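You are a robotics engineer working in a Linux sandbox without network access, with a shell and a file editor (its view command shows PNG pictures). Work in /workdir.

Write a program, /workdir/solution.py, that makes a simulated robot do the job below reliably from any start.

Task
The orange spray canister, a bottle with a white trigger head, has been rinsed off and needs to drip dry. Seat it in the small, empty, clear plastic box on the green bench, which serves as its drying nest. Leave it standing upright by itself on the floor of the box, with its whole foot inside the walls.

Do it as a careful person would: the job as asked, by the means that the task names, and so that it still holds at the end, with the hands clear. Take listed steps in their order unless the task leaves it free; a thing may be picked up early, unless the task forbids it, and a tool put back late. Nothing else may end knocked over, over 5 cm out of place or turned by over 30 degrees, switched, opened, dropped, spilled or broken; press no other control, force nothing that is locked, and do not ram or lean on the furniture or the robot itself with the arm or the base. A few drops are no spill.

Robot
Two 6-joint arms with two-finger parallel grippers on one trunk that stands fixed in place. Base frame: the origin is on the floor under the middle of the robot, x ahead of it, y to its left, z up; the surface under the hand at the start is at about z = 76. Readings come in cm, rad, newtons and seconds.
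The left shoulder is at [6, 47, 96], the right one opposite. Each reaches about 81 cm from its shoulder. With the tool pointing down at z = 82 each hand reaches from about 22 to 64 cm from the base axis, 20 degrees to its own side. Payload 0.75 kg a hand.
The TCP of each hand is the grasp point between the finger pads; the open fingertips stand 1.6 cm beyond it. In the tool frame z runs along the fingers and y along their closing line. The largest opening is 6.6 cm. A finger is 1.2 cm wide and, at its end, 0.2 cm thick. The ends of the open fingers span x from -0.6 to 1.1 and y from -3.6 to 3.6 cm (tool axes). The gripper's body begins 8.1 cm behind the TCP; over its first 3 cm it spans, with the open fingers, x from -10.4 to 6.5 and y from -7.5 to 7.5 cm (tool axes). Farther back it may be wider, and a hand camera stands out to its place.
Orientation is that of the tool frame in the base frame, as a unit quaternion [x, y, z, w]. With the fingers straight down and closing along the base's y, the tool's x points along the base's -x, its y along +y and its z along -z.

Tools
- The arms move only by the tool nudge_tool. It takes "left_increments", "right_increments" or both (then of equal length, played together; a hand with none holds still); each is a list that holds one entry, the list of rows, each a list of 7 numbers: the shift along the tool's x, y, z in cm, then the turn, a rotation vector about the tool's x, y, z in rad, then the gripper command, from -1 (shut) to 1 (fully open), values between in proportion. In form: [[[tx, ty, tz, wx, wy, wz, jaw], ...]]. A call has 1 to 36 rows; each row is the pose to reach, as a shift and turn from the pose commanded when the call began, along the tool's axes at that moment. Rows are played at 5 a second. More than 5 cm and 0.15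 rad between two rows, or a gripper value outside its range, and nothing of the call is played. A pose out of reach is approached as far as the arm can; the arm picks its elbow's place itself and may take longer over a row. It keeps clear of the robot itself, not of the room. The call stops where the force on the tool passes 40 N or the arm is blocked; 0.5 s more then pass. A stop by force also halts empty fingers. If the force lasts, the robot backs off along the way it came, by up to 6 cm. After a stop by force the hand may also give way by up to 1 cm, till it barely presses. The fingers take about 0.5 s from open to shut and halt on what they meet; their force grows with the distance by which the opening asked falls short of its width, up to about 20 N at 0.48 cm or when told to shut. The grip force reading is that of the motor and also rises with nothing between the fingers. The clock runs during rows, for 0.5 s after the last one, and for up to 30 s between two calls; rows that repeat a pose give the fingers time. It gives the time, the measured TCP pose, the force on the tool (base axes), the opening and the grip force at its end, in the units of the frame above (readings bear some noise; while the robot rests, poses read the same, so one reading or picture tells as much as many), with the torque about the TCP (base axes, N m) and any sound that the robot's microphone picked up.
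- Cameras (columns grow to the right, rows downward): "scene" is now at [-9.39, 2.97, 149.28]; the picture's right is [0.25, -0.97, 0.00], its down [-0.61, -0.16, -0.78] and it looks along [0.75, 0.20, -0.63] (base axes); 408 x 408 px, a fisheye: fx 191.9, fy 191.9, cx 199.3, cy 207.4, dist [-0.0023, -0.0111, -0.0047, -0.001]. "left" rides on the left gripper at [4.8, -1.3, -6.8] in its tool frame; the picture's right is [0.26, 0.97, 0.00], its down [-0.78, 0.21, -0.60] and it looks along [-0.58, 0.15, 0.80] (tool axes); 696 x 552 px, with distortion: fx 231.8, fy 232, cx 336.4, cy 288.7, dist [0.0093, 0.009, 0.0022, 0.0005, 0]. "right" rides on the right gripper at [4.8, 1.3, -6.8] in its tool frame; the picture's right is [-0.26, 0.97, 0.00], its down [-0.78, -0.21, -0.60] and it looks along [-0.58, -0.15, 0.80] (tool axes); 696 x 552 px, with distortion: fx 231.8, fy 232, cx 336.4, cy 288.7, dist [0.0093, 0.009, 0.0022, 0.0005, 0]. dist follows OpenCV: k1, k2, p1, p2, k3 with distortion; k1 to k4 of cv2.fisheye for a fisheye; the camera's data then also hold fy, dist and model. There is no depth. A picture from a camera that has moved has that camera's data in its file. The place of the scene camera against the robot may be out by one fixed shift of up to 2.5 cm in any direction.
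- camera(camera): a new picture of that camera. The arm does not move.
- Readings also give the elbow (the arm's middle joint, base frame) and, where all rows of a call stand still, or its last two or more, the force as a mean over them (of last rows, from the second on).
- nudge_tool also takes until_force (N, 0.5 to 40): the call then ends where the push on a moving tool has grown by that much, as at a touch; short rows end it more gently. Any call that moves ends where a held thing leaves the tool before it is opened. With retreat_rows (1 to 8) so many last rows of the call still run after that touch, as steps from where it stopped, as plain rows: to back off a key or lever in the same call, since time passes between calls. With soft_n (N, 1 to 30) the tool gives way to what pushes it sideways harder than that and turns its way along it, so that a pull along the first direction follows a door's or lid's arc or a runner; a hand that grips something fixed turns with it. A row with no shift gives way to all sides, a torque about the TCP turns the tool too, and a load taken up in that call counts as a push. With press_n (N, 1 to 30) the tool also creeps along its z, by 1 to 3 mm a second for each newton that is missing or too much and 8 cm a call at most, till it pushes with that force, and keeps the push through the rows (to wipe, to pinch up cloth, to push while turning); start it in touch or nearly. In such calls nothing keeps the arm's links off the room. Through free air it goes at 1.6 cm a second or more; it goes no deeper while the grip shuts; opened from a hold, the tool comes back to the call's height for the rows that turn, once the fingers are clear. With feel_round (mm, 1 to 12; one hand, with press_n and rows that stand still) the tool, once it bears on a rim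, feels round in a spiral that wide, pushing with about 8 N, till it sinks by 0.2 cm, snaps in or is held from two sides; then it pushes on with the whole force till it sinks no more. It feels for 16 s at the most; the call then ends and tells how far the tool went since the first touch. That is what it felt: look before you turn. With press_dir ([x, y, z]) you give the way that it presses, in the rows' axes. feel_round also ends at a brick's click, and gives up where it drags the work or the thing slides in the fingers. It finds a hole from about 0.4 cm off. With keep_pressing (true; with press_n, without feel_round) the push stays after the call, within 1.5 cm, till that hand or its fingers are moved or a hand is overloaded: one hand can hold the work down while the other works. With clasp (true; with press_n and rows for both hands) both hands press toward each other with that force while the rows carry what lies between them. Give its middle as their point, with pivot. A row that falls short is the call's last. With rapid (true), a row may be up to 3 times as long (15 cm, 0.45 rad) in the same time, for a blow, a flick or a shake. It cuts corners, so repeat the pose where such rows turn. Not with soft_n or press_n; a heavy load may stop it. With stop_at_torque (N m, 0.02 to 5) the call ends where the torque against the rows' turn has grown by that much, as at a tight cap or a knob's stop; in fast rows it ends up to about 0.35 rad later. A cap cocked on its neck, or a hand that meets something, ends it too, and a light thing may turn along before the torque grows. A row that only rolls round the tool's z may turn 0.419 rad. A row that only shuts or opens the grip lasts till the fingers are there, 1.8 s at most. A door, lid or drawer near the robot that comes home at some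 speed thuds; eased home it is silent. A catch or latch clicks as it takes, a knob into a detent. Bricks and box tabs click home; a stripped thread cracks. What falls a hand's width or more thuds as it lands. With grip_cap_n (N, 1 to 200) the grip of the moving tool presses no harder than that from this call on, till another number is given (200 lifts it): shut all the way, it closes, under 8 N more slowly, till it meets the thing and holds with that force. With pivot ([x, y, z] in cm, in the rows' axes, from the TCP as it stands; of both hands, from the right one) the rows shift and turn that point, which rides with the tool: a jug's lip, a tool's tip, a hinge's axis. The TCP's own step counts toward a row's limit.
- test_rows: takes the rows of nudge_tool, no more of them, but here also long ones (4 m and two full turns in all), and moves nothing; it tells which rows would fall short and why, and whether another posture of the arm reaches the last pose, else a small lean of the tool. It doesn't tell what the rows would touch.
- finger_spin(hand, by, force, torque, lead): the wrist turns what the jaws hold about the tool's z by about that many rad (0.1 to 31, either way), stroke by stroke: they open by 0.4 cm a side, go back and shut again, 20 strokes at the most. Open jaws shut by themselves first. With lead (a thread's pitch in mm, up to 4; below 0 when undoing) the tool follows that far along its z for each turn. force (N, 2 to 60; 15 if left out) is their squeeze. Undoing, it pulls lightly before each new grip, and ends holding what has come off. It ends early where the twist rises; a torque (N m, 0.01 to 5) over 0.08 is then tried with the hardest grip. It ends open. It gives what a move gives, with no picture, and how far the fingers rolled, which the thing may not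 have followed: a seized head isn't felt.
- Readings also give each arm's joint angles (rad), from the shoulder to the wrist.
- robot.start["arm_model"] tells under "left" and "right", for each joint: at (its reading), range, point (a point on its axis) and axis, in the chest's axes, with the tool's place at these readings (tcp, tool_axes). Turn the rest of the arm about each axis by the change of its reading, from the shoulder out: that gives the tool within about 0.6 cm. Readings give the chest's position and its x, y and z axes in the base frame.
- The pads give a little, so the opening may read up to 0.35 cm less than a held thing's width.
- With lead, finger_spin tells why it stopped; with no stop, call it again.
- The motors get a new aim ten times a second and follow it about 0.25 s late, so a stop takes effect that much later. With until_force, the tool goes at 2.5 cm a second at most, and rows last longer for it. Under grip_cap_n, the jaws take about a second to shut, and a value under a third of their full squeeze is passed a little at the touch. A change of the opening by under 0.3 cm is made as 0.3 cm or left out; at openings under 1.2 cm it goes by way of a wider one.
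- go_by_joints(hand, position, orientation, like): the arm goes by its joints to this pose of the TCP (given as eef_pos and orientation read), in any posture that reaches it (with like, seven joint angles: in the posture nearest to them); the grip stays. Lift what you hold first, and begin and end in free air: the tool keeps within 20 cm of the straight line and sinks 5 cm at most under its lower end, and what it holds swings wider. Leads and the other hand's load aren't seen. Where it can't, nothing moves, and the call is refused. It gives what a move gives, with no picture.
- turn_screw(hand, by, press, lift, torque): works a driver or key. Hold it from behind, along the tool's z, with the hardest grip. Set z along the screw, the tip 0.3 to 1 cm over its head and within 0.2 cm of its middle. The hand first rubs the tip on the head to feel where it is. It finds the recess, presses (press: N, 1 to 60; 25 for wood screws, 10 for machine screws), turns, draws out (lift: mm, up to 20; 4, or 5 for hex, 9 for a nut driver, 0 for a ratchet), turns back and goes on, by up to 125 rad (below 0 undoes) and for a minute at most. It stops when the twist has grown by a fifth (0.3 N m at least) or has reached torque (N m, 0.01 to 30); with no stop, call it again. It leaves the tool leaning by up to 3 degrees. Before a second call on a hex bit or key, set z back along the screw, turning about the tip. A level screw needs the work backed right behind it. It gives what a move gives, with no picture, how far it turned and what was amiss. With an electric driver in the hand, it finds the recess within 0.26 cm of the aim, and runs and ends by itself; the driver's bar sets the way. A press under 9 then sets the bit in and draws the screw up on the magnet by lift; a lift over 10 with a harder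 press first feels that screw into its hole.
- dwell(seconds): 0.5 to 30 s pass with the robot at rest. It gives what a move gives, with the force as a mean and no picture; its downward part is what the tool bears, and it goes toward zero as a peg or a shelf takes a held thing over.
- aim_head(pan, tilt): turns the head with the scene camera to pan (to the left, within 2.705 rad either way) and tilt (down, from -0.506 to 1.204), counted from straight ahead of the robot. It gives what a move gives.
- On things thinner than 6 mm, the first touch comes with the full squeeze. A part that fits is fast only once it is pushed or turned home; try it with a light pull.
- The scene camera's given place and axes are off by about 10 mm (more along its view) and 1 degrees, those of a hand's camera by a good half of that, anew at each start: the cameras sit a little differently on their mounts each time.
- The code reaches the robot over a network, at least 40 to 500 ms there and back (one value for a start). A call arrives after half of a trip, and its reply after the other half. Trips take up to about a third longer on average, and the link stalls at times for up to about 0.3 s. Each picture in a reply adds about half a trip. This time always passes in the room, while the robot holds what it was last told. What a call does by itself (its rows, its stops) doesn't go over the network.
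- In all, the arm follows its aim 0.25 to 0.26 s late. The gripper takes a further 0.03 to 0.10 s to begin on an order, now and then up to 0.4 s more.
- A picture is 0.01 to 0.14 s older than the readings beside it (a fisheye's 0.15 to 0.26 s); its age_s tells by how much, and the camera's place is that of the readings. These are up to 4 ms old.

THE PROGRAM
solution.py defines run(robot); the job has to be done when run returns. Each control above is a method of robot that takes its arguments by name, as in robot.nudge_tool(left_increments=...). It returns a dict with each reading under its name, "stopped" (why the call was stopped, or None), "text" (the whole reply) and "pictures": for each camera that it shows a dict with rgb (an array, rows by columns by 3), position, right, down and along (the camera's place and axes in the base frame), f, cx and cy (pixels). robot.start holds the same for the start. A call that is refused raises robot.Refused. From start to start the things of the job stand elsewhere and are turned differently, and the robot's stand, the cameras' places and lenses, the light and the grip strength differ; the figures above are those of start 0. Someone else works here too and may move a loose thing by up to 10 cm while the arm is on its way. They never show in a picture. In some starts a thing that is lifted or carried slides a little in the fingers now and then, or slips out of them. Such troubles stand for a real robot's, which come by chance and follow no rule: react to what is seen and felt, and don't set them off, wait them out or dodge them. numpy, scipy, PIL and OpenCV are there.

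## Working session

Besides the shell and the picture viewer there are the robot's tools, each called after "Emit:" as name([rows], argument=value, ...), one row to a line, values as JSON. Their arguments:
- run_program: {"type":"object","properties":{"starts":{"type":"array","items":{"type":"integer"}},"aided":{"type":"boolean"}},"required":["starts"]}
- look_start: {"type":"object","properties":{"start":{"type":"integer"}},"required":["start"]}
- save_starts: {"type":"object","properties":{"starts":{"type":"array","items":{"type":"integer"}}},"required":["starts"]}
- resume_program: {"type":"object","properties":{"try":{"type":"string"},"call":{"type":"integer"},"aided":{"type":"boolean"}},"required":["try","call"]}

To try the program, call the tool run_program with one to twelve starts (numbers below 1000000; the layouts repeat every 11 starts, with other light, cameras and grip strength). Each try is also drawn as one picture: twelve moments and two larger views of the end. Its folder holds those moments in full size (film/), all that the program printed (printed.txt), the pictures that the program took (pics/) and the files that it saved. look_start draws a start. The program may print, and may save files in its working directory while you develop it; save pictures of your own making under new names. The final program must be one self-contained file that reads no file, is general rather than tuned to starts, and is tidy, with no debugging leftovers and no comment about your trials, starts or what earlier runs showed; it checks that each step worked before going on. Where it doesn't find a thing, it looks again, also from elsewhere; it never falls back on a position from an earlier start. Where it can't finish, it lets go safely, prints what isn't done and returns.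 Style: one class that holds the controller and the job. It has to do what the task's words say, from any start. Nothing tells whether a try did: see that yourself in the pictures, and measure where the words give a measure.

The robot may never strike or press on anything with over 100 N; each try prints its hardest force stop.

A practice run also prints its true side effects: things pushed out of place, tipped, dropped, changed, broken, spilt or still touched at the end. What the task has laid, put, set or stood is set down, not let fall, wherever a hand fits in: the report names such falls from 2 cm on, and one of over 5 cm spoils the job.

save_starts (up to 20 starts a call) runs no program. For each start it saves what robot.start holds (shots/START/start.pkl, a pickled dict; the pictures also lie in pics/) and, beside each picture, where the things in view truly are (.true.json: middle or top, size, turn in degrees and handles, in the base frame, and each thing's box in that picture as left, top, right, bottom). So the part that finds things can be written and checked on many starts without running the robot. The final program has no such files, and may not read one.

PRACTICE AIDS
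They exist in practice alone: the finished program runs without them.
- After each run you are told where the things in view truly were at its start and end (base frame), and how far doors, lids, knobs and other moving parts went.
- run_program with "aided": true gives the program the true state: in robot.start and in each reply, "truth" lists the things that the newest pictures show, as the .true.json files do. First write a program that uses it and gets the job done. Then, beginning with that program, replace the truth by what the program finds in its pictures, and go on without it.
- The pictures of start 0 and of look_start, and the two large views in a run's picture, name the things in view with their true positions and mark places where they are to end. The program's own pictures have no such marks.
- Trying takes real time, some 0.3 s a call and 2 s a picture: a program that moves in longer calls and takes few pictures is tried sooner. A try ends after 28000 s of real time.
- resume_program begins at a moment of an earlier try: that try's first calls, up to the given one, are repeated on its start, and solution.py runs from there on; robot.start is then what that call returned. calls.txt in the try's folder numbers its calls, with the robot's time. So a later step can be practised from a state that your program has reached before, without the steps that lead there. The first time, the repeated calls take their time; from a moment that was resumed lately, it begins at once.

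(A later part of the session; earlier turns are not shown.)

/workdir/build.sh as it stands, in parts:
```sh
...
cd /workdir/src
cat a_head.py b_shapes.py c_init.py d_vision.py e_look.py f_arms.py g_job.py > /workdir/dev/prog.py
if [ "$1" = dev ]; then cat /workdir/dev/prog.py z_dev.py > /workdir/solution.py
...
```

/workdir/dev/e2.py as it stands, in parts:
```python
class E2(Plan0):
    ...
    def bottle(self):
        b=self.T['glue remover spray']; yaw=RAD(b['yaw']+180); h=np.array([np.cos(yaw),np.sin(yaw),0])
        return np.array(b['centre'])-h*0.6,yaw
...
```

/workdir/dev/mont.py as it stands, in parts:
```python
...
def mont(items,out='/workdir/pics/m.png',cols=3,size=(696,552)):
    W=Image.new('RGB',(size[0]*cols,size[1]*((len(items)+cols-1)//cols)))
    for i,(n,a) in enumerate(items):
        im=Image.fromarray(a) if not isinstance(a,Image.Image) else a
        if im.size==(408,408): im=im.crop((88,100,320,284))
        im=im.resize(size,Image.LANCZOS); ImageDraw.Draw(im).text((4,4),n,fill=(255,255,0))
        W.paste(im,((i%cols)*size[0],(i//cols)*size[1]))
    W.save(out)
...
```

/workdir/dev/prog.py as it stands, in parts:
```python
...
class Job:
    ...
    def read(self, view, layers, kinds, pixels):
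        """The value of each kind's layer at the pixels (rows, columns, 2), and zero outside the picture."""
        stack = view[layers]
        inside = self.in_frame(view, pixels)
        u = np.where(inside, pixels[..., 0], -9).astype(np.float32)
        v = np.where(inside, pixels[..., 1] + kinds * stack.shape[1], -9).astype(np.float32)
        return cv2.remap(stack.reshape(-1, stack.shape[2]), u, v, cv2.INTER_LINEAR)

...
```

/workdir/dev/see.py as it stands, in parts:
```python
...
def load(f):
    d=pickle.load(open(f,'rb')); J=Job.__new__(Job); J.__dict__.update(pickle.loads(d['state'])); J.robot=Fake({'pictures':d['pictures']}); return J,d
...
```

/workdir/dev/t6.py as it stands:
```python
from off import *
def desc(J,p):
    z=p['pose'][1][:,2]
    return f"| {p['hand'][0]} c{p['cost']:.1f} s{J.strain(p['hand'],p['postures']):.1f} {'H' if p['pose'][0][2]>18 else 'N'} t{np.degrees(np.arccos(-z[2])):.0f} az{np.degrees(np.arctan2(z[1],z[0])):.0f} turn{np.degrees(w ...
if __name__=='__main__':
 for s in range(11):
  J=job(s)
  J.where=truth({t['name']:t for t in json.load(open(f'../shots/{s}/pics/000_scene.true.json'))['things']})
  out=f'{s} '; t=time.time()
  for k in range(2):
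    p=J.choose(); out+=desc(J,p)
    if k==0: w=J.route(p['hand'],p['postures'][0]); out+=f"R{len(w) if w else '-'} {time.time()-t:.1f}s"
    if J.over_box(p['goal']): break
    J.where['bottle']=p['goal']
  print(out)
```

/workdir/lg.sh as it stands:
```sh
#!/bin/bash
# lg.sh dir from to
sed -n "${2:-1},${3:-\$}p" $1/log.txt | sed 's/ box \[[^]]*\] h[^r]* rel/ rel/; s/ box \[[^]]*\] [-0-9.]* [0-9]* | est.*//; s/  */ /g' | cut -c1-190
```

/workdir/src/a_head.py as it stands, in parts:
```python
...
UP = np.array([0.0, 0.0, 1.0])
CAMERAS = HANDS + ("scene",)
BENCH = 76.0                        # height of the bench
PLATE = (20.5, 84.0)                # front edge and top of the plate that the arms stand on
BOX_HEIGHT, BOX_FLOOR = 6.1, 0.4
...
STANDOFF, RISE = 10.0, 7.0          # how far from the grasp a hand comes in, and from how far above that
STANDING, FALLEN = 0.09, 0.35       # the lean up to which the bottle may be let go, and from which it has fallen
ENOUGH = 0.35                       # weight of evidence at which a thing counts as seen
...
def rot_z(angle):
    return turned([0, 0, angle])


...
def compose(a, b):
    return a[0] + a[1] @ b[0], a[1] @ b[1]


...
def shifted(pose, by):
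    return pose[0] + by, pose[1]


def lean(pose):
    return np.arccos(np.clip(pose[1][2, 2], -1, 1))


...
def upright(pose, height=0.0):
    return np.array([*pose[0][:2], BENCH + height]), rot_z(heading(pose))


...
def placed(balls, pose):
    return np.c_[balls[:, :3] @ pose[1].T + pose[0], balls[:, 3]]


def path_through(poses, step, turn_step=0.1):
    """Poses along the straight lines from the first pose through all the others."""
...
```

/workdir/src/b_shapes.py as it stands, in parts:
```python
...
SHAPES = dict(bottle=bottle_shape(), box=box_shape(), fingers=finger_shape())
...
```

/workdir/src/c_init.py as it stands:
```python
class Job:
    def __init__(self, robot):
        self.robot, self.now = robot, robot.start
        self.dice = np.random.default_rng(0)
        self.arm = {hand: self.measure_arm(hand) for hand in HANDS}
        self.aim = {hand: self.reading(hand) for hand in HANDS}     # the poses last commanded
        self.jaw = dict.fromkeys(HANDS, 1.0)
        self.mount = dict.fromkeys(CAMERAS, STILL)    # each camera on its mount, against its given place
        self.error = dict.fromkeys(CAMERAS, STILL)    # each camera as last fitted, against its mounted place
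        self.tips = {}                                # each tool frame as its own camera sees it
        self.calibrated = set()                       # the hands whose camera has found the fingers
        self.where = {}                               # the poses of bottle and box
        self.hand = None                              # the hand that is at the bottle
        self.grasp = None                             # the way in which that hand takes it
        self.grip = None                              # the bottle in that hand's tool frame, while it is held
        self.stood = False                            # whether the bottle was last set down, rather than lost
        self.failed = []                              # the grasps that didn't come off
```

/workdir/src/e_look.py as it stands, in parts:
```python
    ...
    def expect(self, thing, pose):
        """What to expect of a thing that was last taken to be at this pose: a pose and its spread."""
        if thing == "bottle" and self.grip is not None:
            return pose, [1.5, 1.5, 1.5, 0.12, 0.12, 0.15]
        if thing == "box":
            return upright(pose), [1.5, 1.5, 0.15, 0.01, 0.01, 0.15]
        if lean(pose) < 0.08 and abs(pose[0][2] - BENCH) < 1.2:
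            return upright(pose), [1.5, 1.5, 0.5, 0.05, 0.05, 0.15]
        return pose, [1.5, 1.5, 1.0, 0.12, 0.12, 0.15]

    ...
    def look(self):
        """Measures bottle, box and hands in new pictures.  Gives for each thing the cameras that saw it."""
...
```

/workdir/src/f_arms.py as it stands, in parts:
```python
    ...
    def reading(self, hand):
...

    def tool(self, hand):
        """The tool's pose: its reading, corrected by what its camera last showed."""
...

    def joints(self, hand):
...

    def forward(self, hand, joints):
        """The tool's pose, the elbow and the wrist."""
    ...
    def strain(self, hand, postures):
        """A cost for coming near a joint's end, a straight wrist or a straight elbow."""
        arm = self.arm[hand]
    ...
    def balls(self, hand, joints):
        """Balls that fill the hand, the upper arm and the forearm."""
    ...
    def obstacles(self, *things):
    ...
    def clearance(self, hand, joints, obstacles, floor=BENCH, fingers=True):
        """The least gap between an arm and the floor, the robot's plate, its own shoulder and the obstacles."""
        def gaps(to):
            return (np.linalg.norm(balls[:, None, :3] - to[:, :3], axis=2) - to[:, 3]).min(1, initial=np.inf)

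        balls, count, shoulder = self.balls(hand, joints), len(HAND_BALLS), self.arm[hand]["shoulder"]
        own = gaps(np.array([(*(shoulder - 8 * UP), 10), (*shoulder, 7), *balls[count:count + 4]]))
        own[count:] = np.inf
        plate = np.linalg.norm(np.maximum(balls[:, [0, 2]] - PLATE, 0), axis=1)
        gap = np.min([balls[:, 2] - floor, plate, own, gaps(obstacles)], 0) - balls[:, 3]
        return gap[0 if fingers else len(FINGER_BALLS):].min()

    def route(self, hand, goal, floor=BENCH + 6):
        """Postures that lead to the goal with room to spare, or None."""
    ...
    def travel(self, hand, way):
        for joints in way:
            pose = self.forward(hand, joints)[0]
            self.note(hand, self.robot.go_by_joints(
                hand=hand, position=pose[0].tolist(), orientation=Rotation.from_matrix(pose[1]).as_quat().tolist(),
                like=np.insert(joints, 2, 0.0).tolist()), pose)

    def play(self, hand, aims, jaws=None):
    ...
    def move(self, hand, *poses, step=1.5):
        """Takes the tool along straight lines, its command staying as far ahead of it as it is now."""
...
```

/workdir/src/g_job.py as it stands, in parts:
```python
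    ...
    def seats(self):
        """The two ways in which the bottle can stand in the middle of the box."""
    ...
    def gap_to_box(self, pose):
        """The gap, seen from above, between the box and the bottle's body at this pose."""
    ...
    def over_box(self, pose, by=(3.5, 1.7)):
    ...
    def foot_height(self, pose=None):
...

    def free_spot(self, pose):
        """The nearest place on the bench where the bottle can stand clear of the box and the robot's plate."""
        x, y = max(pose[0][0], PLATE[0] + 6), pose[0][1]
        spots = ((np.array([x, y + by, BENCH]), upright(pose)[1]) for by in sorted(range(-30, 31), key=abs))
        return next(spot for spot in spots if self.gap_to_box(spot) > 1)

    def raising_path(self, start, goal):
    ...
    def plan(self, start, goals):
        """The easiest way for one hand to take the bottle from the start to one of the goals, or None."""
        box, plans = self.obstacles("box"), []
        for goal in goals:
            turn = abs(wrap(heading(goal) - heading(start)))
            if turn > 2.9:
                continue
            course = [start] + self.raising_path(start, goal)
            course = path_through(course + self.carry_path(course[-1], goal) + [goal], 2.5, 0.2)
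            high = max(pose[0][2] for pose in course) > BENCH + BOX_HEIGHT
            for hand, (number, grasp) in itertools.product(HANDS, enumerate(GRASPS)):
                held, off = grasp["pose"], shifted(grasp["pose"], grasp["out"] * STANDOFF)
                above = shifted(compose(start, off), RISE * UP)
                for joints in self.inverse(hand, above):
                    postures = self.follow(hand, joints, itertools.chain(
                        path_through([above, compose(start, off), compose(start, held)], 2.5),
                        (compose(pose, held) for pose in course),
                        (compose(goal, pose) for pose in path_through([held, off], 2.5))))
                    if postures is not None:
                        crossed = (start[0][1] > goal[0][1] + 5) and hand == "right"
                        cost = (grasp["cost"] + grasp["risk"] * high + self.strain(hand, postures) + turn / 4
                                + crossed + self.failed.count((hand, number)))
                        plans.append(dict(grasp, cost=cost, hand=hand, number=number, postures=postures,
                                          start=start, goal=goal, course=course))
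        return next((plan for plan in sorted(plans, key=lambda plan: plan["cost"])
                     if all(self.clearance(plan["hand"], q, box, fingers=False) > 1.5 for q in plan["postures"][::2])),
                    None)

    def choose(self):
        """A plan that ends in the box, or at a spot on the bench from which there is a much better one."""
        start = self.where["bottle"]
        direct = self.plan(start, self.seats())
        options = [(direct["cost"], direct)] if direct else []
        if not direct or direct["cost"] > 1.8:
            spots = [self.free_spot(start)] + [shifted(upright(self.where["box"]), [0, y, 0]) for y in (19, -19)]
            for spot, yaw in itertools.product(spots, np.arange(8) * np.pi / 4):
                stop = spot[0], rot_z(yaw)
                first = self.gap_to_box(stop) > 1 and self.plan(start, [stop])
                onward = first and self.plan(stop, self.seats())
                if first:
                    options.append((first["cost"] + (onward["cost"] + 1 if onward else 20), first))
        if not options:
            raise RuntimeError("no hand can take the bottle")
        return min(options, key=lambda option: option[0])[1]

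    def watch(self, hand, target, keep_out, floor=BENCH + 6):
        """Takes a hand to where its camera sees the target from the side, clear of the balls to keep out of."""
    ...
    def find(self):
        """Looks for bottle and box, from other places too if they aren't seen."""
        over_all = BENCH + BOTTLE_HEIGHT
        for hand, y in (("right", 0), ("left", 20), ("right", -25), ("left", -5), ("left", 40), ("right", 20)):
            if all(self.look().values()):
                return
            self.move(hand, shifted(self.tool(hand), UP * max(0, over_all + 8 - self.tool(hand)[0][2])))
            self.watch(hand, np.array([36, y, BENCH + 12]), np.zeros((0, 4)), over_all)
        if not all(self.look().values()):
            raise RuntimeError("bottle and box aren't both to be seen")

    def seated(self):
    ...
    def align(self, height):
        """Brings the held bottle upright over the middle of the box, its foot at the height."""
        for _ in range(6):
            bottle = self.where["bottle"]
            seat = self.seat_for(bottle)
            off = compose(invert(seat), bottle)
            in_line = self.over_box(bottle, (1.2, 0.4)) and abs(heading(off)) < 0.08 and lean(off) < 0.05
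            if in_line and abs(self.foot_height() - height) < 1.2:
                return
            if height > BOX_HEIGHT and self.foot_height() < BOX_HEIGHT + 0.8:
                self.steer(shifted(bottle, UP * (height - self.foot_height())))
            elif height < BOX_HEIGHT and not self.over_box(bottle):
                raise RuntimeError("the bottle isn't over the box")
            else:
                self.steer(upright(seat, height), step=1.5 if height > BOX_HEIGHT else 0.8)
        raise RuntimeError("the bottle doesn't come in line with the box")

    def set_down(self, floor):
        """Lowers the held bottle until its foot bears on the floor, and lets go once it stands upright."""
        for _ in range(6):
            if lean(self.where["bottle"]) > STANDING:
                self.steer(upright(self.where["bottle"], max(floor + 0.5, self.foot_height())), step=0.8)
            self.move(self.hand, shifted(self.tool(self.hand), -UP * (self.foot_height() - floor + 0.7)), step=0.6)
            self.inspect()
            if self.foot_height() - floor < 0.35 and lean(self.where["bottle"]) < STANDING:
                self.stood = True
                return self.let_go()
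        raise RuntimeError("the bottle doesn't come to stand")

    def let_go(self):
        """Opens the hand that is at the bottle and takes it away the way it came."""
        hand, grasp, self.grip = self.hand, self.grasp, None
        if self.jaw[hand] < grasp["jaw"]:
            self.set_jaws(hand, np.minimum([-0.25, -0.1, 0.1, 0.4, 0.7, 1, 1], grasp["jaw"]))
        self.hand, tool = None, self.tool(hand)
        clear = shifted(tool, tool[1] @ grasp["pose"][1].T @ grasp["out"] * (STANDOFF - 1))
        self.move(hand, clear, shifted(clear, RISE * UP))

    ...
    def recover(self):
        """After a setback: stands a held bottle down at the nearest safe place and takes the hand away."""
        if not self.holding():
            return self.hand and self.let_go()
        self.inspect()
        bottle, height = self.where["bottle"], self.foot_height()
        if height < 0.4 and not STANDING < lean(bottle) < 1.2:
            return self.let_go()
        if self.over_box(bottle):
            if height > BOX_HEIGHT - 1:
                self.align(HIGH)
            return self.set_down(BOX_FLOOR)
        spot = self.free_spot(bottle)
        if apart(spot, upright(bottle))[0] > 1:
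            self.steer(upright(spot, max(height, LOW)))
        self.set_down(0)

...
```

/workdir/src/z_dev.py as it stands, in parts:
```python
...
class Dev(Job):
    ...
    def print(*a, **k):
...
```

View /workdir/runs/008_start3/film.png

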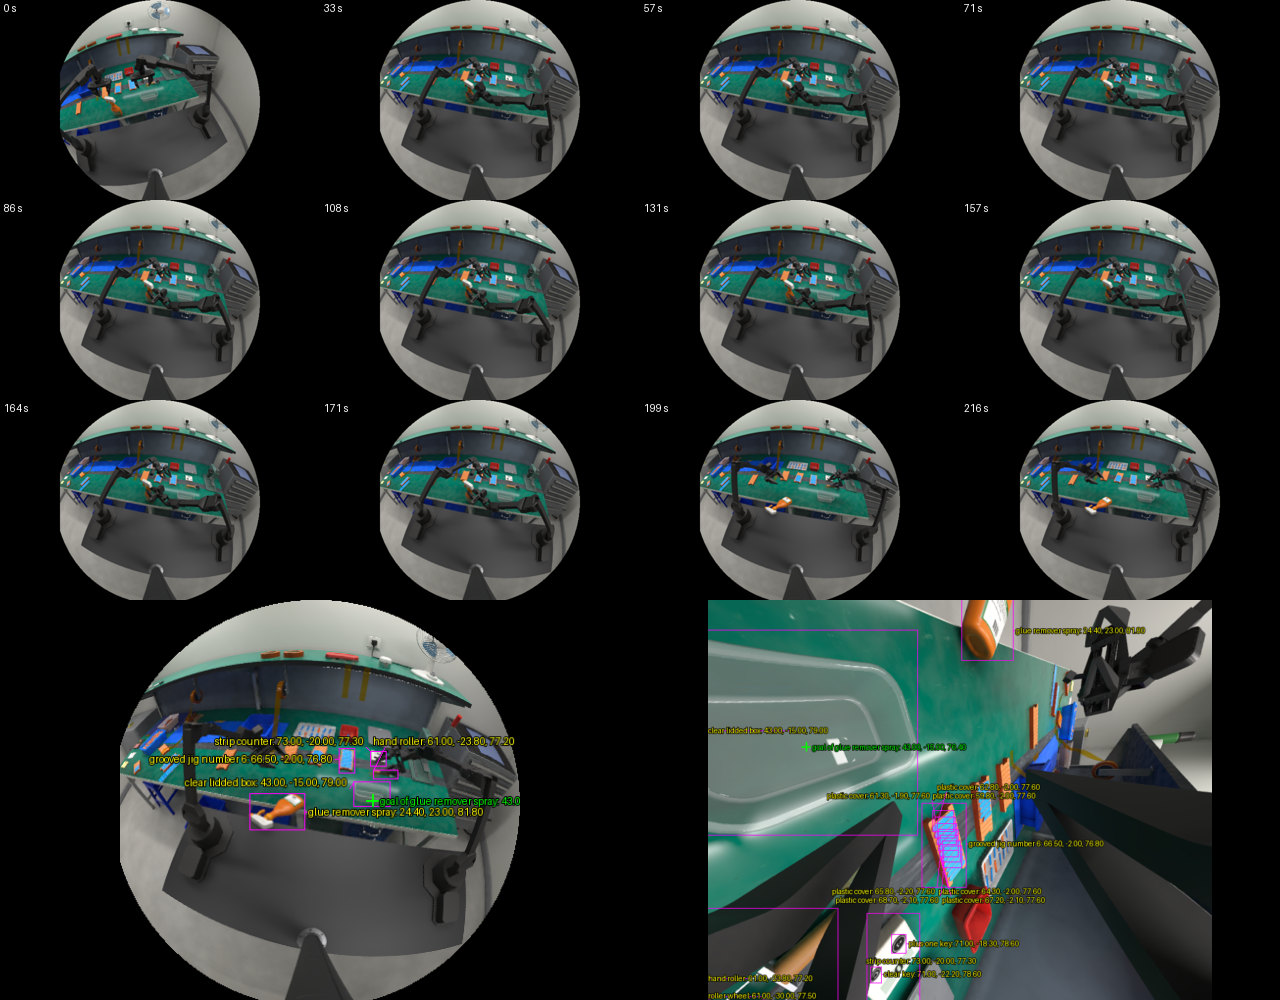

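```bash
cd /workdir; cat > dev/fr.py <<'E'
import re,glob,numpy as np,collections
B=collections.defaultdict(list)
for f in glob.glob('/workdir/runs/00[5-9]*/log.txt')+glob.glob('/workdir/runs/01*/log.txt'):
    prev={}
    for l in open(f):
        m=re.match(r'\s+#\d+ (\w) (\w+) t=\S+ \[([^\]]*)\] F\[([^\]]*)\] w=(\S+) g=(\S+)',l)
        if not m: continue
        p=np.array(m[3].split(),float); F=np.array(m[4].split(),float); h=m[1]
        r=np.hypot(p[0]-6,p[1]-(47 if h=='l' else -47))
        if h in prev and float(m[6])>10 and 1<float(m[5]):
            B[int(r//4)*4].append((p[2]-prev[h][2],F[2],np.linalg.norm(F)))
        prev[h]=p
for r in sorted(B):
    a=np.array(B[r]); up=a[a[:,0]>0.4]; dn=a[a[:,0]<-0.4]
    print(r,len(a),'rising Fz',np.sort(up[:,1])[[0,len(up)//2,-1]] if len(up) else '','|F|max',up[:,2].max().round() if len(up) else '','sinking Fz',np.sort(dn[:,1])[[0,len(dn)//2,-1]] if len(dn) else '')
E
python3 dev/fr.py; ./lg.sh runs/006_start12 14 60 | grep -v -e TRUE -e '^L'; grep -n -A12 -m1 'let\b\|w=6.6 g=0.. *$' runs/008_start3/log.txt >/dev/null; ./lg.sh runs/008_start3 1 | grep -v TRUE | tail -42 | cut -c1-150
```

```text
24 10 rising Fz [-17. -15. -12.] |F|max 18.0 sinking Fz [-8. -8. -8.]
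28 8 rising Fz [-16. -15. -14.] |F|max 16.0 sinking Fz [2. 2. 2.]
32 26 rising Fz [-19. -17. -11.] |F|max 20.0 sinking Fz 
36 36 rising Fz [-20. -16.   5.] |F|max 20.0 sinking Fz [ 2. 15. 15.]
40 22 rising Fz [-18. -16. -13.] |F|max 21.0 sinking Fz 
44 21 rising Fz [-18. -16.  -2.] |F|max 22.0 sinking Fz [-9.  2.  4.]
48 5 rising Fz [-4. -4. -4.] |F|max 21.0 sinking Fz [-1.  1.  5.]
52 56 rising Fz [-17. -13.  -3.] |F|max 27.0 sinking Fz [-14.   1.   9.]
56 72 rising Fz [-13. -11.  -1.] |F|max 28.0 sinking Fz [-13.   1.   7.]
60 5 rising Fz [-15. -14. -10.] |F|max 18.0 sinking Fz 
64 10 rising Fz [-12.  -4.  -4.] |F|max 24.0 sinking Fz [-11.  -2.   2.]
68 44 rising Fz  |F|max  sinking Fz 
 bottle [38.09 6.46 75.93] h-36 l1.1 rel [16.35 -1.48 -0.11] h-126 l0.9 tcp [-2.79 0.14 23.61] z [ 1. 0. -0.07]
 #18 l 3 t=28.0 [38.2 5.61 96.78] F[-7. 11. 5.] w=6.6 g=0.0 
 bottle [37.99 6.44 75.97] h-36 l0.9 rel [16.26 -1.51 -0.11] h-127 l0.7 tcp [-0.12 -0.1 20.29] z [ 1. 0. -0.08]
 #22 l 7 t=32.7 [38.41 5.53 96.8 ] F[-6. 10. 5.] w=2.38 g=33.0 
 #23 l 4 t=34.1 [39.33 5.52 96.91] F[ -1. 1. -16.] w=2.38 g=32.3 
 #24 l 3 t=35.3 [39.63 5.54 99.34] F[ 0. 0. -16.] w=2.38 g=32.5 
 bottle [39.77 6.57 78.55] h-32 l1.0 rel [16.74 -3.05 2.55] h-123 l1.1 tcp [ 0.72 0.17 20.16] z [ 0.98 -0.09 -0.17]
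 #28 l 5 t=39.1 [ 40.15 5.43 104.92] F[ -0. -1. -17.] w=2.38 g=32.9 
 bottle [39.83 5.96 83.32] h-33 l1.4 rel [16.16 -3.43 7.27] h-125 l1.6 tcp [ 0.72 0.17 20.89] z [ 0.98 -0.1 -0.19]
 #32 l 12 t=43.6 [ 36.98 -11.6 107.49] F[-16. 18. -4.] w=2.38 g=32.7 
 #33 l 2 t=44.6 [ 36.64 -11.36 106.11] F[ 5. -5. -1.] w=2.38 g=33.1 
 #34 l 1 t=45.4 [ 36.43 -11.33 105.04] F[ 8. -7. -2.] w=2.38 g=33.5 
 bottle [ 38.09 -12.48 83.79] h-87 l2.6 rel [-1.22 -0.93 7.77] h-177 l2.8 tcp [-2.21 -0.62 19.95] z [ 0.96 -0.03 -0.27]
 #38 l 1 t=48.0 [ 35.64 -10.9 103.97] F[ -7. 8. -11.] w=2.38 g=33.5 
 #39 l 1 t=48.8 [ 35.79 -11.11 104.89] F[ -6. 6. -12.] w=2.38 g=32.9 
 #40 l 1 t=49.5 [ 35.84 -11.14 105.03] F[ 0. -2. -11.] w=2.38 g=33.6 
 bottle [ 36.81 -11.28 83.84] h-90 l0.6 rel [-0.28 -0.07 7.87] h179 l0.5 tcp [-1.36 -0.48 20.43] z [ 0.95 -0.06 -0.3 ]
 #44 l 6 t=52.8 [ 35.66 -10.6 103.24] F[ 7. -7. -3.] w=2.38 g=33.0 
 #45 l 4 t=54.3 [ 35.51 -10.94 101.81] F[-1. 1. 1.] w=2.38 g=33.0 
 #46 l 2 t=55.2 [ 35.49 -10.96 100.48] F[-7. 10. -2.] w=2.38 g=32.3 
 bottle [ 35.72 -10.99 79.31] h-87 l2.1 rel [0.54 0.32 3.28] h-180 l2.3 tcp [-2.87 -0.9 19.59] z [ 0.96 -0.15 -0.24]
 #50 l 6 t=58.6 [ 35.63 -11.12 97.61] F[ 1. -3. 2.] w=2.38 g=33.0 
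 bottle [ 36.78 -11.19 76.26] h-89 l0.8 rel [0.15 0.08 0.25] h180 l1.0 tcp [-2.2 -0.68 19.98] z [ 0.96 -0.02 -0.28]
 #54 l 7 t=63.0 [ 35.58 -11.13 97.71] F[-1. 2. 1.] w=6.59 g=0.0 
 #55 l 8 t=65.1 [ 35.74 -3.5 105.21] F[ 13. -14. -3.] w=6.59 g=0.0 
 bottle [37.49 -9.36 76.13] h-91 l0.6 rel [0.09 0.09 0.15] h180 l0.6 
The bottle stands upright in the box.
 #190 r 2 t=156.6 [36.02 16.68 90.97] F[ -8. -16. 24.] w=2.6 g=32.5 
L44 #193 1.3s bot/l:0.66(82) bot/r:0.53(127) bot/s:0.59(58) box/l:0.77(111) box/s:0.43(41)
 bottle [35.2 16.53 76.71] h65 l4.4 rel [31.3 7.91 0.66] h-28 l4.3 tcp [-0.14 0.09 14.59] z [ 0.99 -0.02 0.11]
 #194 r 2 t=159.1 [36.12 16.87 90.96] F[-10. -19. 29.] w=2.6 g=32.5 
L45 #197 1.3s bot/l:0.63(75) bot/r:0.54(122) bot/s:0.61(60) box/l:0.77(112) box/s:0.42(40)
 bottle [35.17 16.63 76.73] h64 l5.0 rel [31.36 7.98 0.67] h-29 l5.0 tcp [-0.15 0.09 14.62] z [0.99 0. 0.15]
Setback: the bottle doesn't come to stand
L46 #200 1.3s bot/l:0.63(76) bot/r:0.53(117) bot/s:0.58(58) box/l:0.77(111) box/s:0.40(38)
 bottle [35.26 16.68 76.82] h64 l5.0 rel [31.38 7.93 0.73] h-28 l4.9 tcp [-0.24 0.09 14.45] z [ 0.99 -0.01 0.14]
 #201 r 2 t=163.4 [36.24 16.99 91.03] F[ 1. 3. -1.] w=2.62 g=32.4 stopped in row 2 (right hand): the force on the tool passed its limit at 40 N (the r
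Setback: the right hand was stopped: stopped in row 2 (right hand): the force on the tool passed its limit at 40 N (the readings are from after the st
L47 #204 1.4s bot/l:0.61(69) bot/r:0.53(112) bot/s:0.60(59) box/l:0.75(109) box/s:0.38(37)
 bottle [35.04 16.6 76.75] h64 l6.9 rel [31.38 8.27 0.69] h-29 l6.9 tcp [-0.26 0.09 14.48] z [0.98 0. 0.17]
 #205 r 3 t=166.2 [35.25 15.69 90.91] F[3. 6. 0.] w=2.62 g=32.6 
L48 #208 1.3s bot/l:0.64(93) bot/r:0.41(90) bot/s:0.55(57) box/l:0.76(110) box/s:0.49(51)
 bottle [35.22 16.66 76.53] h65 l0.8 rel [31.26 8.15 0.49] h-27 l0.8 tcp [-0.16 0.02 14.57] z [ 0.99 -0.02 0.17]
 #209 r 2 t=168.7 [35.18 15.67 90.82] F[ -7. -16. 10.] w=2.62 g=31.6 
L49 #212 1.3s bot/l:0.63(92) bot/r:0.51(105) bot/s:0.54(58) box/l:0.74(107) box/s:0.49(51)
 bottle [35.15 16.68 76.44] h65 l0.6 rel [31.26 8.26 0.36] h-27 l0.6 tcp [-0.25 0.09 14.48] z [ 0.98 -0.01 0.19]
 #213 r 2 t=171.2 [35.22 15.71 90.81] F[ -6. -16. 15.] w=2.62 g=32.7 
L50 #216 1.3s bot/l:0.63(89) bot/r:0.46(91) bot/s:0.53(57) box/l:0.74(108) box/s:0.49(52)
 bottle [35.21 16.62 76.41] h65 l0.7 rel [31.2 8.26 0.32] h-27 l0.7 tcp [-0.29 0.07 14.48] z [ 0.98 -0.03 0.22]
 #217 r 2 t=173.7 [35.35 15.89 90.82] F[ -6. -15. 17.] w=2.64 g=33.3 
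L51 #220 1.3s bot/l:0.64(90) bot/r:0.52(99) bot/s:0.53(55) box/l:0.75(109) box/s:0.48(51)
 bottle [35.18 16.66 76.39] h64 l0.8 rel [31.19 8.38 0.29] h-27 l1.0 tcp [-0.29 0.03 14.45] z [ 0.97 -0.03 0.25]
 #221 r 7 t=177.7 [35.24 15.79 88.59] F[1. 2. 1.] w=6.6 g=0.1 
 #222 r 11 t=180.5 [31.15 7.8 91.47] F[ 6. 12. -13.] w=6.6 g=0.0 
L52 #225 2.0s bot/l:0.65(103) bot/r:0.65(117) bot/s:0.78(90) box/l:0.73(106) box/s:0.53(57)
 bottle [35.33 16.64 76.16] h65 l0.9 rel [31.26 8.3 0.21] h-27 l1.0 
PLAN left cost 0.11 grasp [ 0.2 -0. 14.7] [-1. 0. 0.] x [-0. 0. -1.] goal [44.67 4.67 76. ] h90 l0.0 2.9s
 #226 r J t=186.7 [ 30.42 5.72 112.56] F[ 5. 9. -7.] w=6.6 g=0.0 
 #227 r J t=190.1 [ 45.54 -16.88 111.79] F[-2. 1. -8.] w=6.6 g=0.0 
 #228 r J t=191.3 [ 48.09 -16.05 94.12] F[-13. -4. 2.] w=6.6 g=0.0 
 #229 l J t=192.3 [ 50.55 4.43 103.4 ] F[ 24. -12. 2.] w=6.6 g=0.2 
 #230 l J t=197.4 [ 38.47 25.78 104.25] F[-16. 0. 1.] w=6.6 g=0.1 
 #231 l J t=198.4 [39.53 25.73 97.61] F[-7. -0. 3.] w=6.6 g=0.1 
L53 #234 17.6s bot/r:0.81(44) bot/s:0.60(77) box/l:0.77(55) box/r:0.74(65) box/s:0.64(68)
 bottle [33.92 16.66 79.28] h-110 l69.0 rel [31.76 9.53 2.87] h160 l69.4 
Setback: the bottle isn't where it was
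L54 #237 0.8s bot/r:0.81(44) bot/s:0.79(100) box/l:0.74(55) box/r:0.69(63) box/s:0.61(65)
 bottle [33.99 17.19 79.4 ] h68 l70.1 rel [32. 9.37 3.02] h-22 l70.5 
Not done: the bottle isn't seated in the box.
```

```bash
cd /workdir; sed -n '226,232p' runs/008_start3/calls.txt | cut -c1-420; ls runs/008_start3 | grep -v look_ ; ls runs/008_start3/film; cat dev/see.py
```

```text
226 186.7 s go_by_joints
227 190.1 s go_by_joints
228 191.3 s go_by_joints
229 192.3 s go_by_joints
230 197.4 s go_by_joints
231 198.4 s go_by_joints
232 198.4 s camera
calls.txt
film
film.png
log.txt
pics
printed.txt
solution.py
00_0s.png
01_33s.png
02_57s.png
03_71s.png
04_86s.png
05_108s.png
06_131s.png
07_157s.png
08_164s.png
09_171s.png
10_199s.png
11_216s.png
from off import *
import sys
def load(f):
    d=pickle.load(open(f,'rb')); J=Job.__new__(Job); J.__dict__.update(pickle.loads(d['state'])); J.robot=Fake({'pictures':d['pictures']}); return J,d
if __name__=='__main__':
    items=[]
    for k in sys.argv[2:]:
        J,d=load(f'{sys.argv[1]}/look_{int(k):02d}.pkl'); print(J.look())
        for n in CAMERAS:
            v=J.view(n); eye=invert(compose(v['pose'],J.error[n]))
            items.append((f'{k} {n}',draw(J,v,{t:compose(eye,p) for t,p in J.where.items()})))
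    mont(items,size=(500,397))
```

```bash
cd /workdir/dev; cat > t8.py <<'E'
from see import *
J,d=load('../runs/008_start3/look_52.pkl'); J.look()
p=J.choose()
class R:
    def go_by_joints(s,hand,position,orientation,like):
        q=np.delete(like,2); q0=J.joints(hand); print(hand,'from',q0,'to',q)
        ob=J.obstacles('bottle')
        for x in np.linspace(q0,q,13):
            b=J.balls(hand,x); g=np.linalg.norm(b[:,None,:3]-ob[:,:3],axis=2)-ob[:,3]-b[:,3:]
            print('    ',J.forward(hand,x)[0][0],g.min().round(1),np.unravel_index(g.argmin(),g.shape)[0])
        return dict(J.now,**{hand+'_joint angles':like,hand+'_eef_pos':position,hand+'_orientation':orientation,'stopped':None})
J.robot=R()
keep_out = [J.balls(p["hand"], q) for q in p["postures"][::3]]+[placed(SHAPES["bottle"]["balls"], pose) for pose in p["course"][::3]]
J.watch('right',upright(p['goal'],7)[0],np.vstack(keep_out))
J.travel('left',J.route('left',p['postures'][0]))
J2,d=load('../runs/008_start3/look_53.pkl'); print(J2.joints('left'),J2.joints('right'),d['truth']['g'])
mont([(f'{k} {c}',load(f'../runs/008_start3/look_{k}.pkl')[1]['pictures'][c]['rgb']) for k in (52,53) for c in CAMERAS],size=(500,397))
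E
python3 t8.py
```

```text
right from [ 1.17  0.74  1.84  0.09 -1.16 -0.02] to [ 1.17  0.34  1.84  0.09 -1.16 -0.02]
     [31.16  7.79 91.41] 6.1 4
     [31.21  7.9  93.42] 5.0 4
     [31.23  7.95 95.44] 4.4 0
     [31.22  7.93 97.45] 4.3 0
     [31.19  7.86 99.46] 4.8 0
     [ 31.13   7.72 101.47] 5.9 0
     [ 31.05   7.52 103.48] 7.3 0
     [ 30.94   7.26 105.47] 8.9 0
     [ 30.8    6.94 107.45] 9.7 18
     [ 30.64   6.56 109.43] 10.4 18
     [ 30.45   6.12 111.38] 11.3 18
     [ 30.24   5.62 113.32] 12.4 18
     [ 30.     5.06 115.24] 13.7 18
right from [ 1.17  0.34  1.84  0.09 -1.16 -0.02] to [ 0.3   0.14  1.5   1.12  1.22 -0.27]
     [ 30.     5.06 115.24] 13.7 18
     [ 35.49   4.06 113.75] 13.3 18
     [ 40.25   2.39 112.06] 14.2 16
     [ 44.12   0.28 110.32] 15.2 16
     [ 47.04  -2.03 108.7 ] 17.0 16
     [ 49.01  -4.34 107.35] 19.3 16
     [ 50.12  -6.5  106.44] 21.8 16
     [ 50.48  -8.45 106.09] 23.9 4
     [ 50.22 -10.2  106.41] 25.3 4
     [ 49.47 -11.81 107.42] 26.8 4
     [ 48.33 -13.38 109.11] 28.5 4
     [ 46.86 -15.07 111.4 ] 30.8 4
     [ 45.11 -17.   114.15] 33.6 4
right from [ 0.3   0.14  1.5   1.12  1.22 -0.27] to [ 0.3   0.54  1.5   1.12  1.22 -0.27]
     [ 45.11 -17.   114.15] 33.6 4
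     [ 45.66 -16.82 112.6 ] 32.8 4
     [ 46.16 -16.67 111.03] 32.0 4
     [ 46.61 -16.52 109.44] 31.3 4
     [ 47.01 -16.4  107.84] 30.7 4
     [ 47.37 -16.29 106.22] 30.1 4
     [ 47.66 -16.19 104.6 ] 29.5 4
     [ 47.91 -16.12 102.96] 29.1 4
     [ 48.11 -16.05 101.31] 28.7 4
     [ 48.25 -16.01  99.66] 28.4 4
     [ 48.34 -15.98  98.01] 28.1 4
     [ 48.38 -15.97  96.35] 28.0 4
     [ 48.36 -15.97  94.7 ] 27.9 4
left from [ 0.48  0.99  0.67 -2.11 -1.45 -0.1 ] to [ 0.48  0.79  0.67 -2.11 -1.45 -0.1 ]
     [50.91  4.13 94.37] 5.7 19
     [50.93  4.13 95.37] 5.9 19
     [50.93  4.12 96.36] 6.1 19
     [50.92  4.13 97.36] 6.4 19
     [50.89  4.15 98.35] 6.7 19
     [50.85  4.17 99.35] 7.0 19
     [ 50.79   4.2  100.34] 7.4 19
     [ 50.72   4.24 101.33] 7.9 19
     [ 50.63   4.28 102.32] 8.3 19
     [ 50.53   4.33 103.31] 8.8 19
     [ 50.42   4.39 104.3 ] 9.3 19
     [ 50.29   4.46 105.28] 9.8 19
     [ 50.14   4.54 106.27] 10.3 19
left from [ 0.48  0.79  0.67 -2.11 -1.45 -0.1 ] to [ 0.07  0.34  1.79  1.32  1.83 -2.35]
     [ 50.14   4.54 106.27] 10.3 19
     [ 54.68   3.6  111.19] 11.8 19
     [ 60.49   5.71 115.14] 14.5 19
     [ 66.52  10.56 116.65] 15.5 27
     [ 71.32  17.14 114.95] 16.1 27
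     [ 73.57  23.95 110.25] 16.8 27
     [ 72.51  29.45 103.71] 17.6 27
     [68.22 32.5  97.13] 17.9 19
     [61.64 32.78 92.36] 14.4 8
     [54.2  30.85 90.76] 11.5 8
     [47.38 28.02 92.81] 8.5 0
     [42.15 25.89 97.95] 3.9 0
     [ 38.71  25.86 104.84] 6.8 0
left from [ 0.07  0.34  1.79  1.32  1.83 -2.35] to [ 0.07  0.54  1.79  1.32  1.83 -2.35]
     [ 38.71  25.86 104.84] 6.8 0
     [ 38.86  25.85 104.27] 6.4 0
     [ 38.99  25.84 103.7 ] 6.0 4
     [ 39.11  25.83 103.12] 5.6 4
     [ 39.22  25.82 102.55] 5.2 4
     [ 39.33  25.82 101.97] 4.8 4
     [ 39.42  25.81 101.39] 4.5 4
     [ 39.51  25.8  100.81] 4.2 4
     [ 39.58  25.8  100.22] 4.0 4
     [39.65 25.79 99.64] 3.8 4
     [39.7  25.79 99.05] 3.7 4
     [39.75 25.79 98.47] 3.6 4
     [39.78 25.78 97.88] 3.6 4
[ 0.07  0.54  1.8   1.31  1.82 -2.35] [ 0.3   0.55  1.5   1.11  1.22 -0.26] {'name': 'glue remover spray', 'centre': [24.4, 23.0, 81.8], 'size': [9.9, 5.2, 22.5], 'yaw': -117.0, 'tilt': 71, 'foot_top_z': [75.3, 88.4]}
```

```bash
cd /workdir/src; cat > ../dev/ed.py <<'E'
def sub(f,a,b):
    s=open('/workdir/src/'+f).read(); assert s.count(a)==1,(f,s.count(a),a); open('/workdir/src/'+f,'w').write(s.replace(a,b))
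E
cd ../dev; python3 - <<'E'
from ed import sub
sub('a_head.py','STANDING, FALLEN','''EASY_REACH = 59.0                   # farther from its shoulder a loaded arm grows too stiff to steer
STANDING, FALLEN''')
sub('c_init.py','''        self.hand = None  ''','''        self.front = np.inf                           # the least x at which a thing was seen to stand on the bench
        self.hand = None  ''')
sub('e_look.py','''            return upright(pose), [1.5, 1.5, 0.5, 0.05, 0.05, 0.15]''',
'''            inside = "box" in self.where and self.over_box(pose)
            return upright(pose, BOX_FLOOR * inside), [1.5, 1.5, 0.25, 0.05, 0.05, 0.15]''')
sub('f_arms.py','''        """The least gap between an arm and the floor, the robot's plate, its own shoulder and the obstacles."""''',
'''        """The least gap from an arm to the floor, the bench's back, the plate, its own shoulder and the obstacles."""''')
sub('f_arms.py','''        gap = np.min([balls[:, 2] - floor, plate, own, gaps(obstacles)], 0) - balls[:, 3]''',
'''        back = max([35] + [pose[0][0] for pose in self.where.values()]) + 25
        gap = np.min([balls[:, 2] - floor, back - balls[:, 0], plate, own, gaps(obstacles)], 0) - balls[:, 3]''')
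sub('f_arms.py','''        for joints in way:
            pose = self.forward(hand, joints)[0]
''','''        """Goes through the postures in legs so short that the robot takes no path of its own."""
        way = [self.joints(hand)] + way
        for joints in (q for a, b in zip(way, way[1:]) for q in np.linspace(a, b, int(np.abs(b - a).max() / 0.9) + 2)[1:]):
            pose = self.forward(hand, joints)[0]
''')
sub('g_job.py','''    def free_spot(self, pose):
        """The nearest place on the bench where the bottle can stand clear of the box and the robot's plate."""
        x, y = max(pose[0][0], PLATE[0] + 6), pose[0][1]
        spots = ((np.array([x, y + by, BENCH]), upright(pose)[1]) for by in sorted(range(-30, 31), key=abs))
        return next(spot for spot in spots if self.gap_to_box(spot) > 1)
''','''    def free_spot(self, x, y, gap=1.0):
        """The nearest place where the bottle can stand clear of the box and of the bench's edge."""
        spots = (np.array([max(x, self.front), y + by, BENCH]) for by in sorted(range(-30, 31), key=abs))
        return next(spot for spot in spots if self.gap_to_box((spot, np.eye(3))) > gap)
''')
sub('g_job.py','''                        crossed = (start[0][1] > goal[0][1] + 5) and hand == "right"
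                        cost = (grasp["cost"] + grasp["risk"] * high + self.strain(hand, postures) + turn / 4
                                + crossed + self.failed.count((hand, number)))
''','''                        stretch = max(np.linalg.norm((compose(pose, held)[0] - self.arm[hand]["shoulder"])[:2])
                                      for pose in (start, goal)) - EASY_REACH
                        cost = (grasp["cost"] + grasp["risk"] * high + self.strain(hand, postures) + turn / 4
                                + max(0, stretch / 4) ** 2 + self.failed.count((hand, number)))
''')
sub('g_job.py','''            spots = [self.free_spot(start)] + [shifted(upright(self.where["box"]), [0, y, 0]) for y in (19, -19)]
            for spot, yaw in itertools.product(spots, np.arange(8) * np.pi / 4):
                stop = spot[0], rot_z(yaw)
                first = self.gap_to_box(stop) > 1 and self.plan(start, [stop])
                onward = first and self.plan(stop, self.seats())
                if first:
''','''            x, y = self.where["box"][0][:2]
            spots = [self.free_spot(*start[0][:2]), self.free_spot(0, 0, 4), self.free_spot(x, y + 19, 4),
                     self.free_spot(x, y - 19, 4)]
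            for spot, yaw in itertools.product(spots, np.arange(8) * np.pi / 4):
                first = self.plan(start, [(spot, rot_z(yaw))])
                if first:
                    onward = self.plan(first["goal"], self.seats())
''')
sub('g_job.py','''        for hand, y in (("right", 0), ("left", 20), ("right", -25), ("left", -5), ("left", 40), ("right", 20)):
            if all(self.look().values()):
                return
            self.move(hand, shifted(self.tool(hand), UP * max(0, over_all + 8 - self.tool(hand)[0][2])))
            self.watch(hand, np.array([36, y, BENCH + 12]), np.zeros((0, 4)), over_all)
        if not all(self.look().values()):
            raise RuntimeError("bottle and box aren't both to be seen")
''','''        stands = [("right", 0), ("left", 20), ("right", -25), ("left", -5), ("left", 40), ("right", 20)]
        while not all(self.look().values()):
            if not stands:
                raise RuntimeError("bottle and box aren't both to be seen")
            hand, y = stands.pop(0)
            self.move(hand, shifted(self.tool(hand), UP * max(0, over_all + 8 - self.tool(hand)[0][2])))
            self.watch(hand, np.array([36, y, BENCH + 12]), np.zeros((0, 4)), over_all)
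        self.front = min(self.front, self.where["box"][0][0] - 2)
        if lean(self.where["bottle"]) < STANDING:
            self.front = min(self.front, self.where["bottle"][0][0])
''')
sub('g_job.py','''        for _ in range(6):
            if lean(self.where["bottle"]) > STANDING:''','''        for doubt in (0.35, 0.7, 1.0, 1.0, 1.0):
            if lean(self.where["bottle"]) > STANDING:''')
sub('g_job.py','''self.foot_height() - floor < 0.35 and lean''','''self.foot_height() - floor < doubt and lean''')
sub('g_job.py','''        if self.jaw[hand] < grasp["jaw"]:
            self.set_jaws''','''        if self.jaw[hand] < grasp["jaw"]:
            self.play(hand, path_through([self.aim[hand], self.reading(hand)], 2.0))
            self.set_jaws''')
sub('g_job.py','''        spot = self.free_spot(bottle)
''','''        spot = self.free_spot(*bottle[0][:2]), upright(bottle)[1]
''')
sub('g_job.py','''        if height < 0.4 and not''','''        if height < 0.6 and not''')
E
sed -i "s/  out=f'{s} '; t=time.time()/  out=f'{s} '; t=time.time(); J.front=min(J.where['box'][0][0]-2,J.where['bottle'][0][0])/" t6.py; ../build.sh dev; python3 t6.py
```

```text
0 | l c1.1 s0.8 N t70 az0 turn-26 to[33. -5.] cl2.7 R2 0.1s
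1 | l c0.3 s0.0 N t80 az0 turn-54 to[36.  7.] cl3.5 R2 3.4s| r c0.5 s0.0 N t80 az180 turn0 to[ 38. -10.] cl2.6 
2 | l c1.4 s0.9 N t70 az180 turn52 to[33.  0.] cl5.0 R2 0.2s
3 | l c0.2 s0.0 N t80 az180 turn26 to[35.  0.] cl7.5 R3 4.8s| r c0.1 s0.0 N t80 az0 turn0 to[ 43. -15.] cl3.2 
4 | l c0.7 s0.0 H t15 az0 turn-50 to[39. 26.] cl17.4 R2 4.1s| l c0.1 s0.0 N t80 az0 turn0 to[33.  0.] cl3.4 
5 | l c0.1 s0.0 N t80 az0 turn-5 to[33.  0.] cl2.0 R1 0.1s
6 | l c0.2 s0.0 N t70 az180 turn0 to[33. -5.] cl5.0 R3 0.2s
7 | l c1.6 s1.1 N t70 az180 turn-67 to[33. -5.] cl2.7 R2 0.1s
8 | l c0.5 s0.0 H t15 az180 turn42 to[33. 19.] cl12.8 R2 3.7s| l c0.1 s0.0 N t80 az0 turn0 to[33.  0.] cl3.4 
9 | l c1.0 s0.5 N t80 az180 turn-96 to[33. -5.] cl2.1 R3 0.2s
10 | l c0.7 s0.0 H t15 az0 turn-55 to[36. 28.] cl15.9 R1 3.5s| l c0.1 s0.0 N t80 az0 turn0 to[33.  0.] cl3.4 
```

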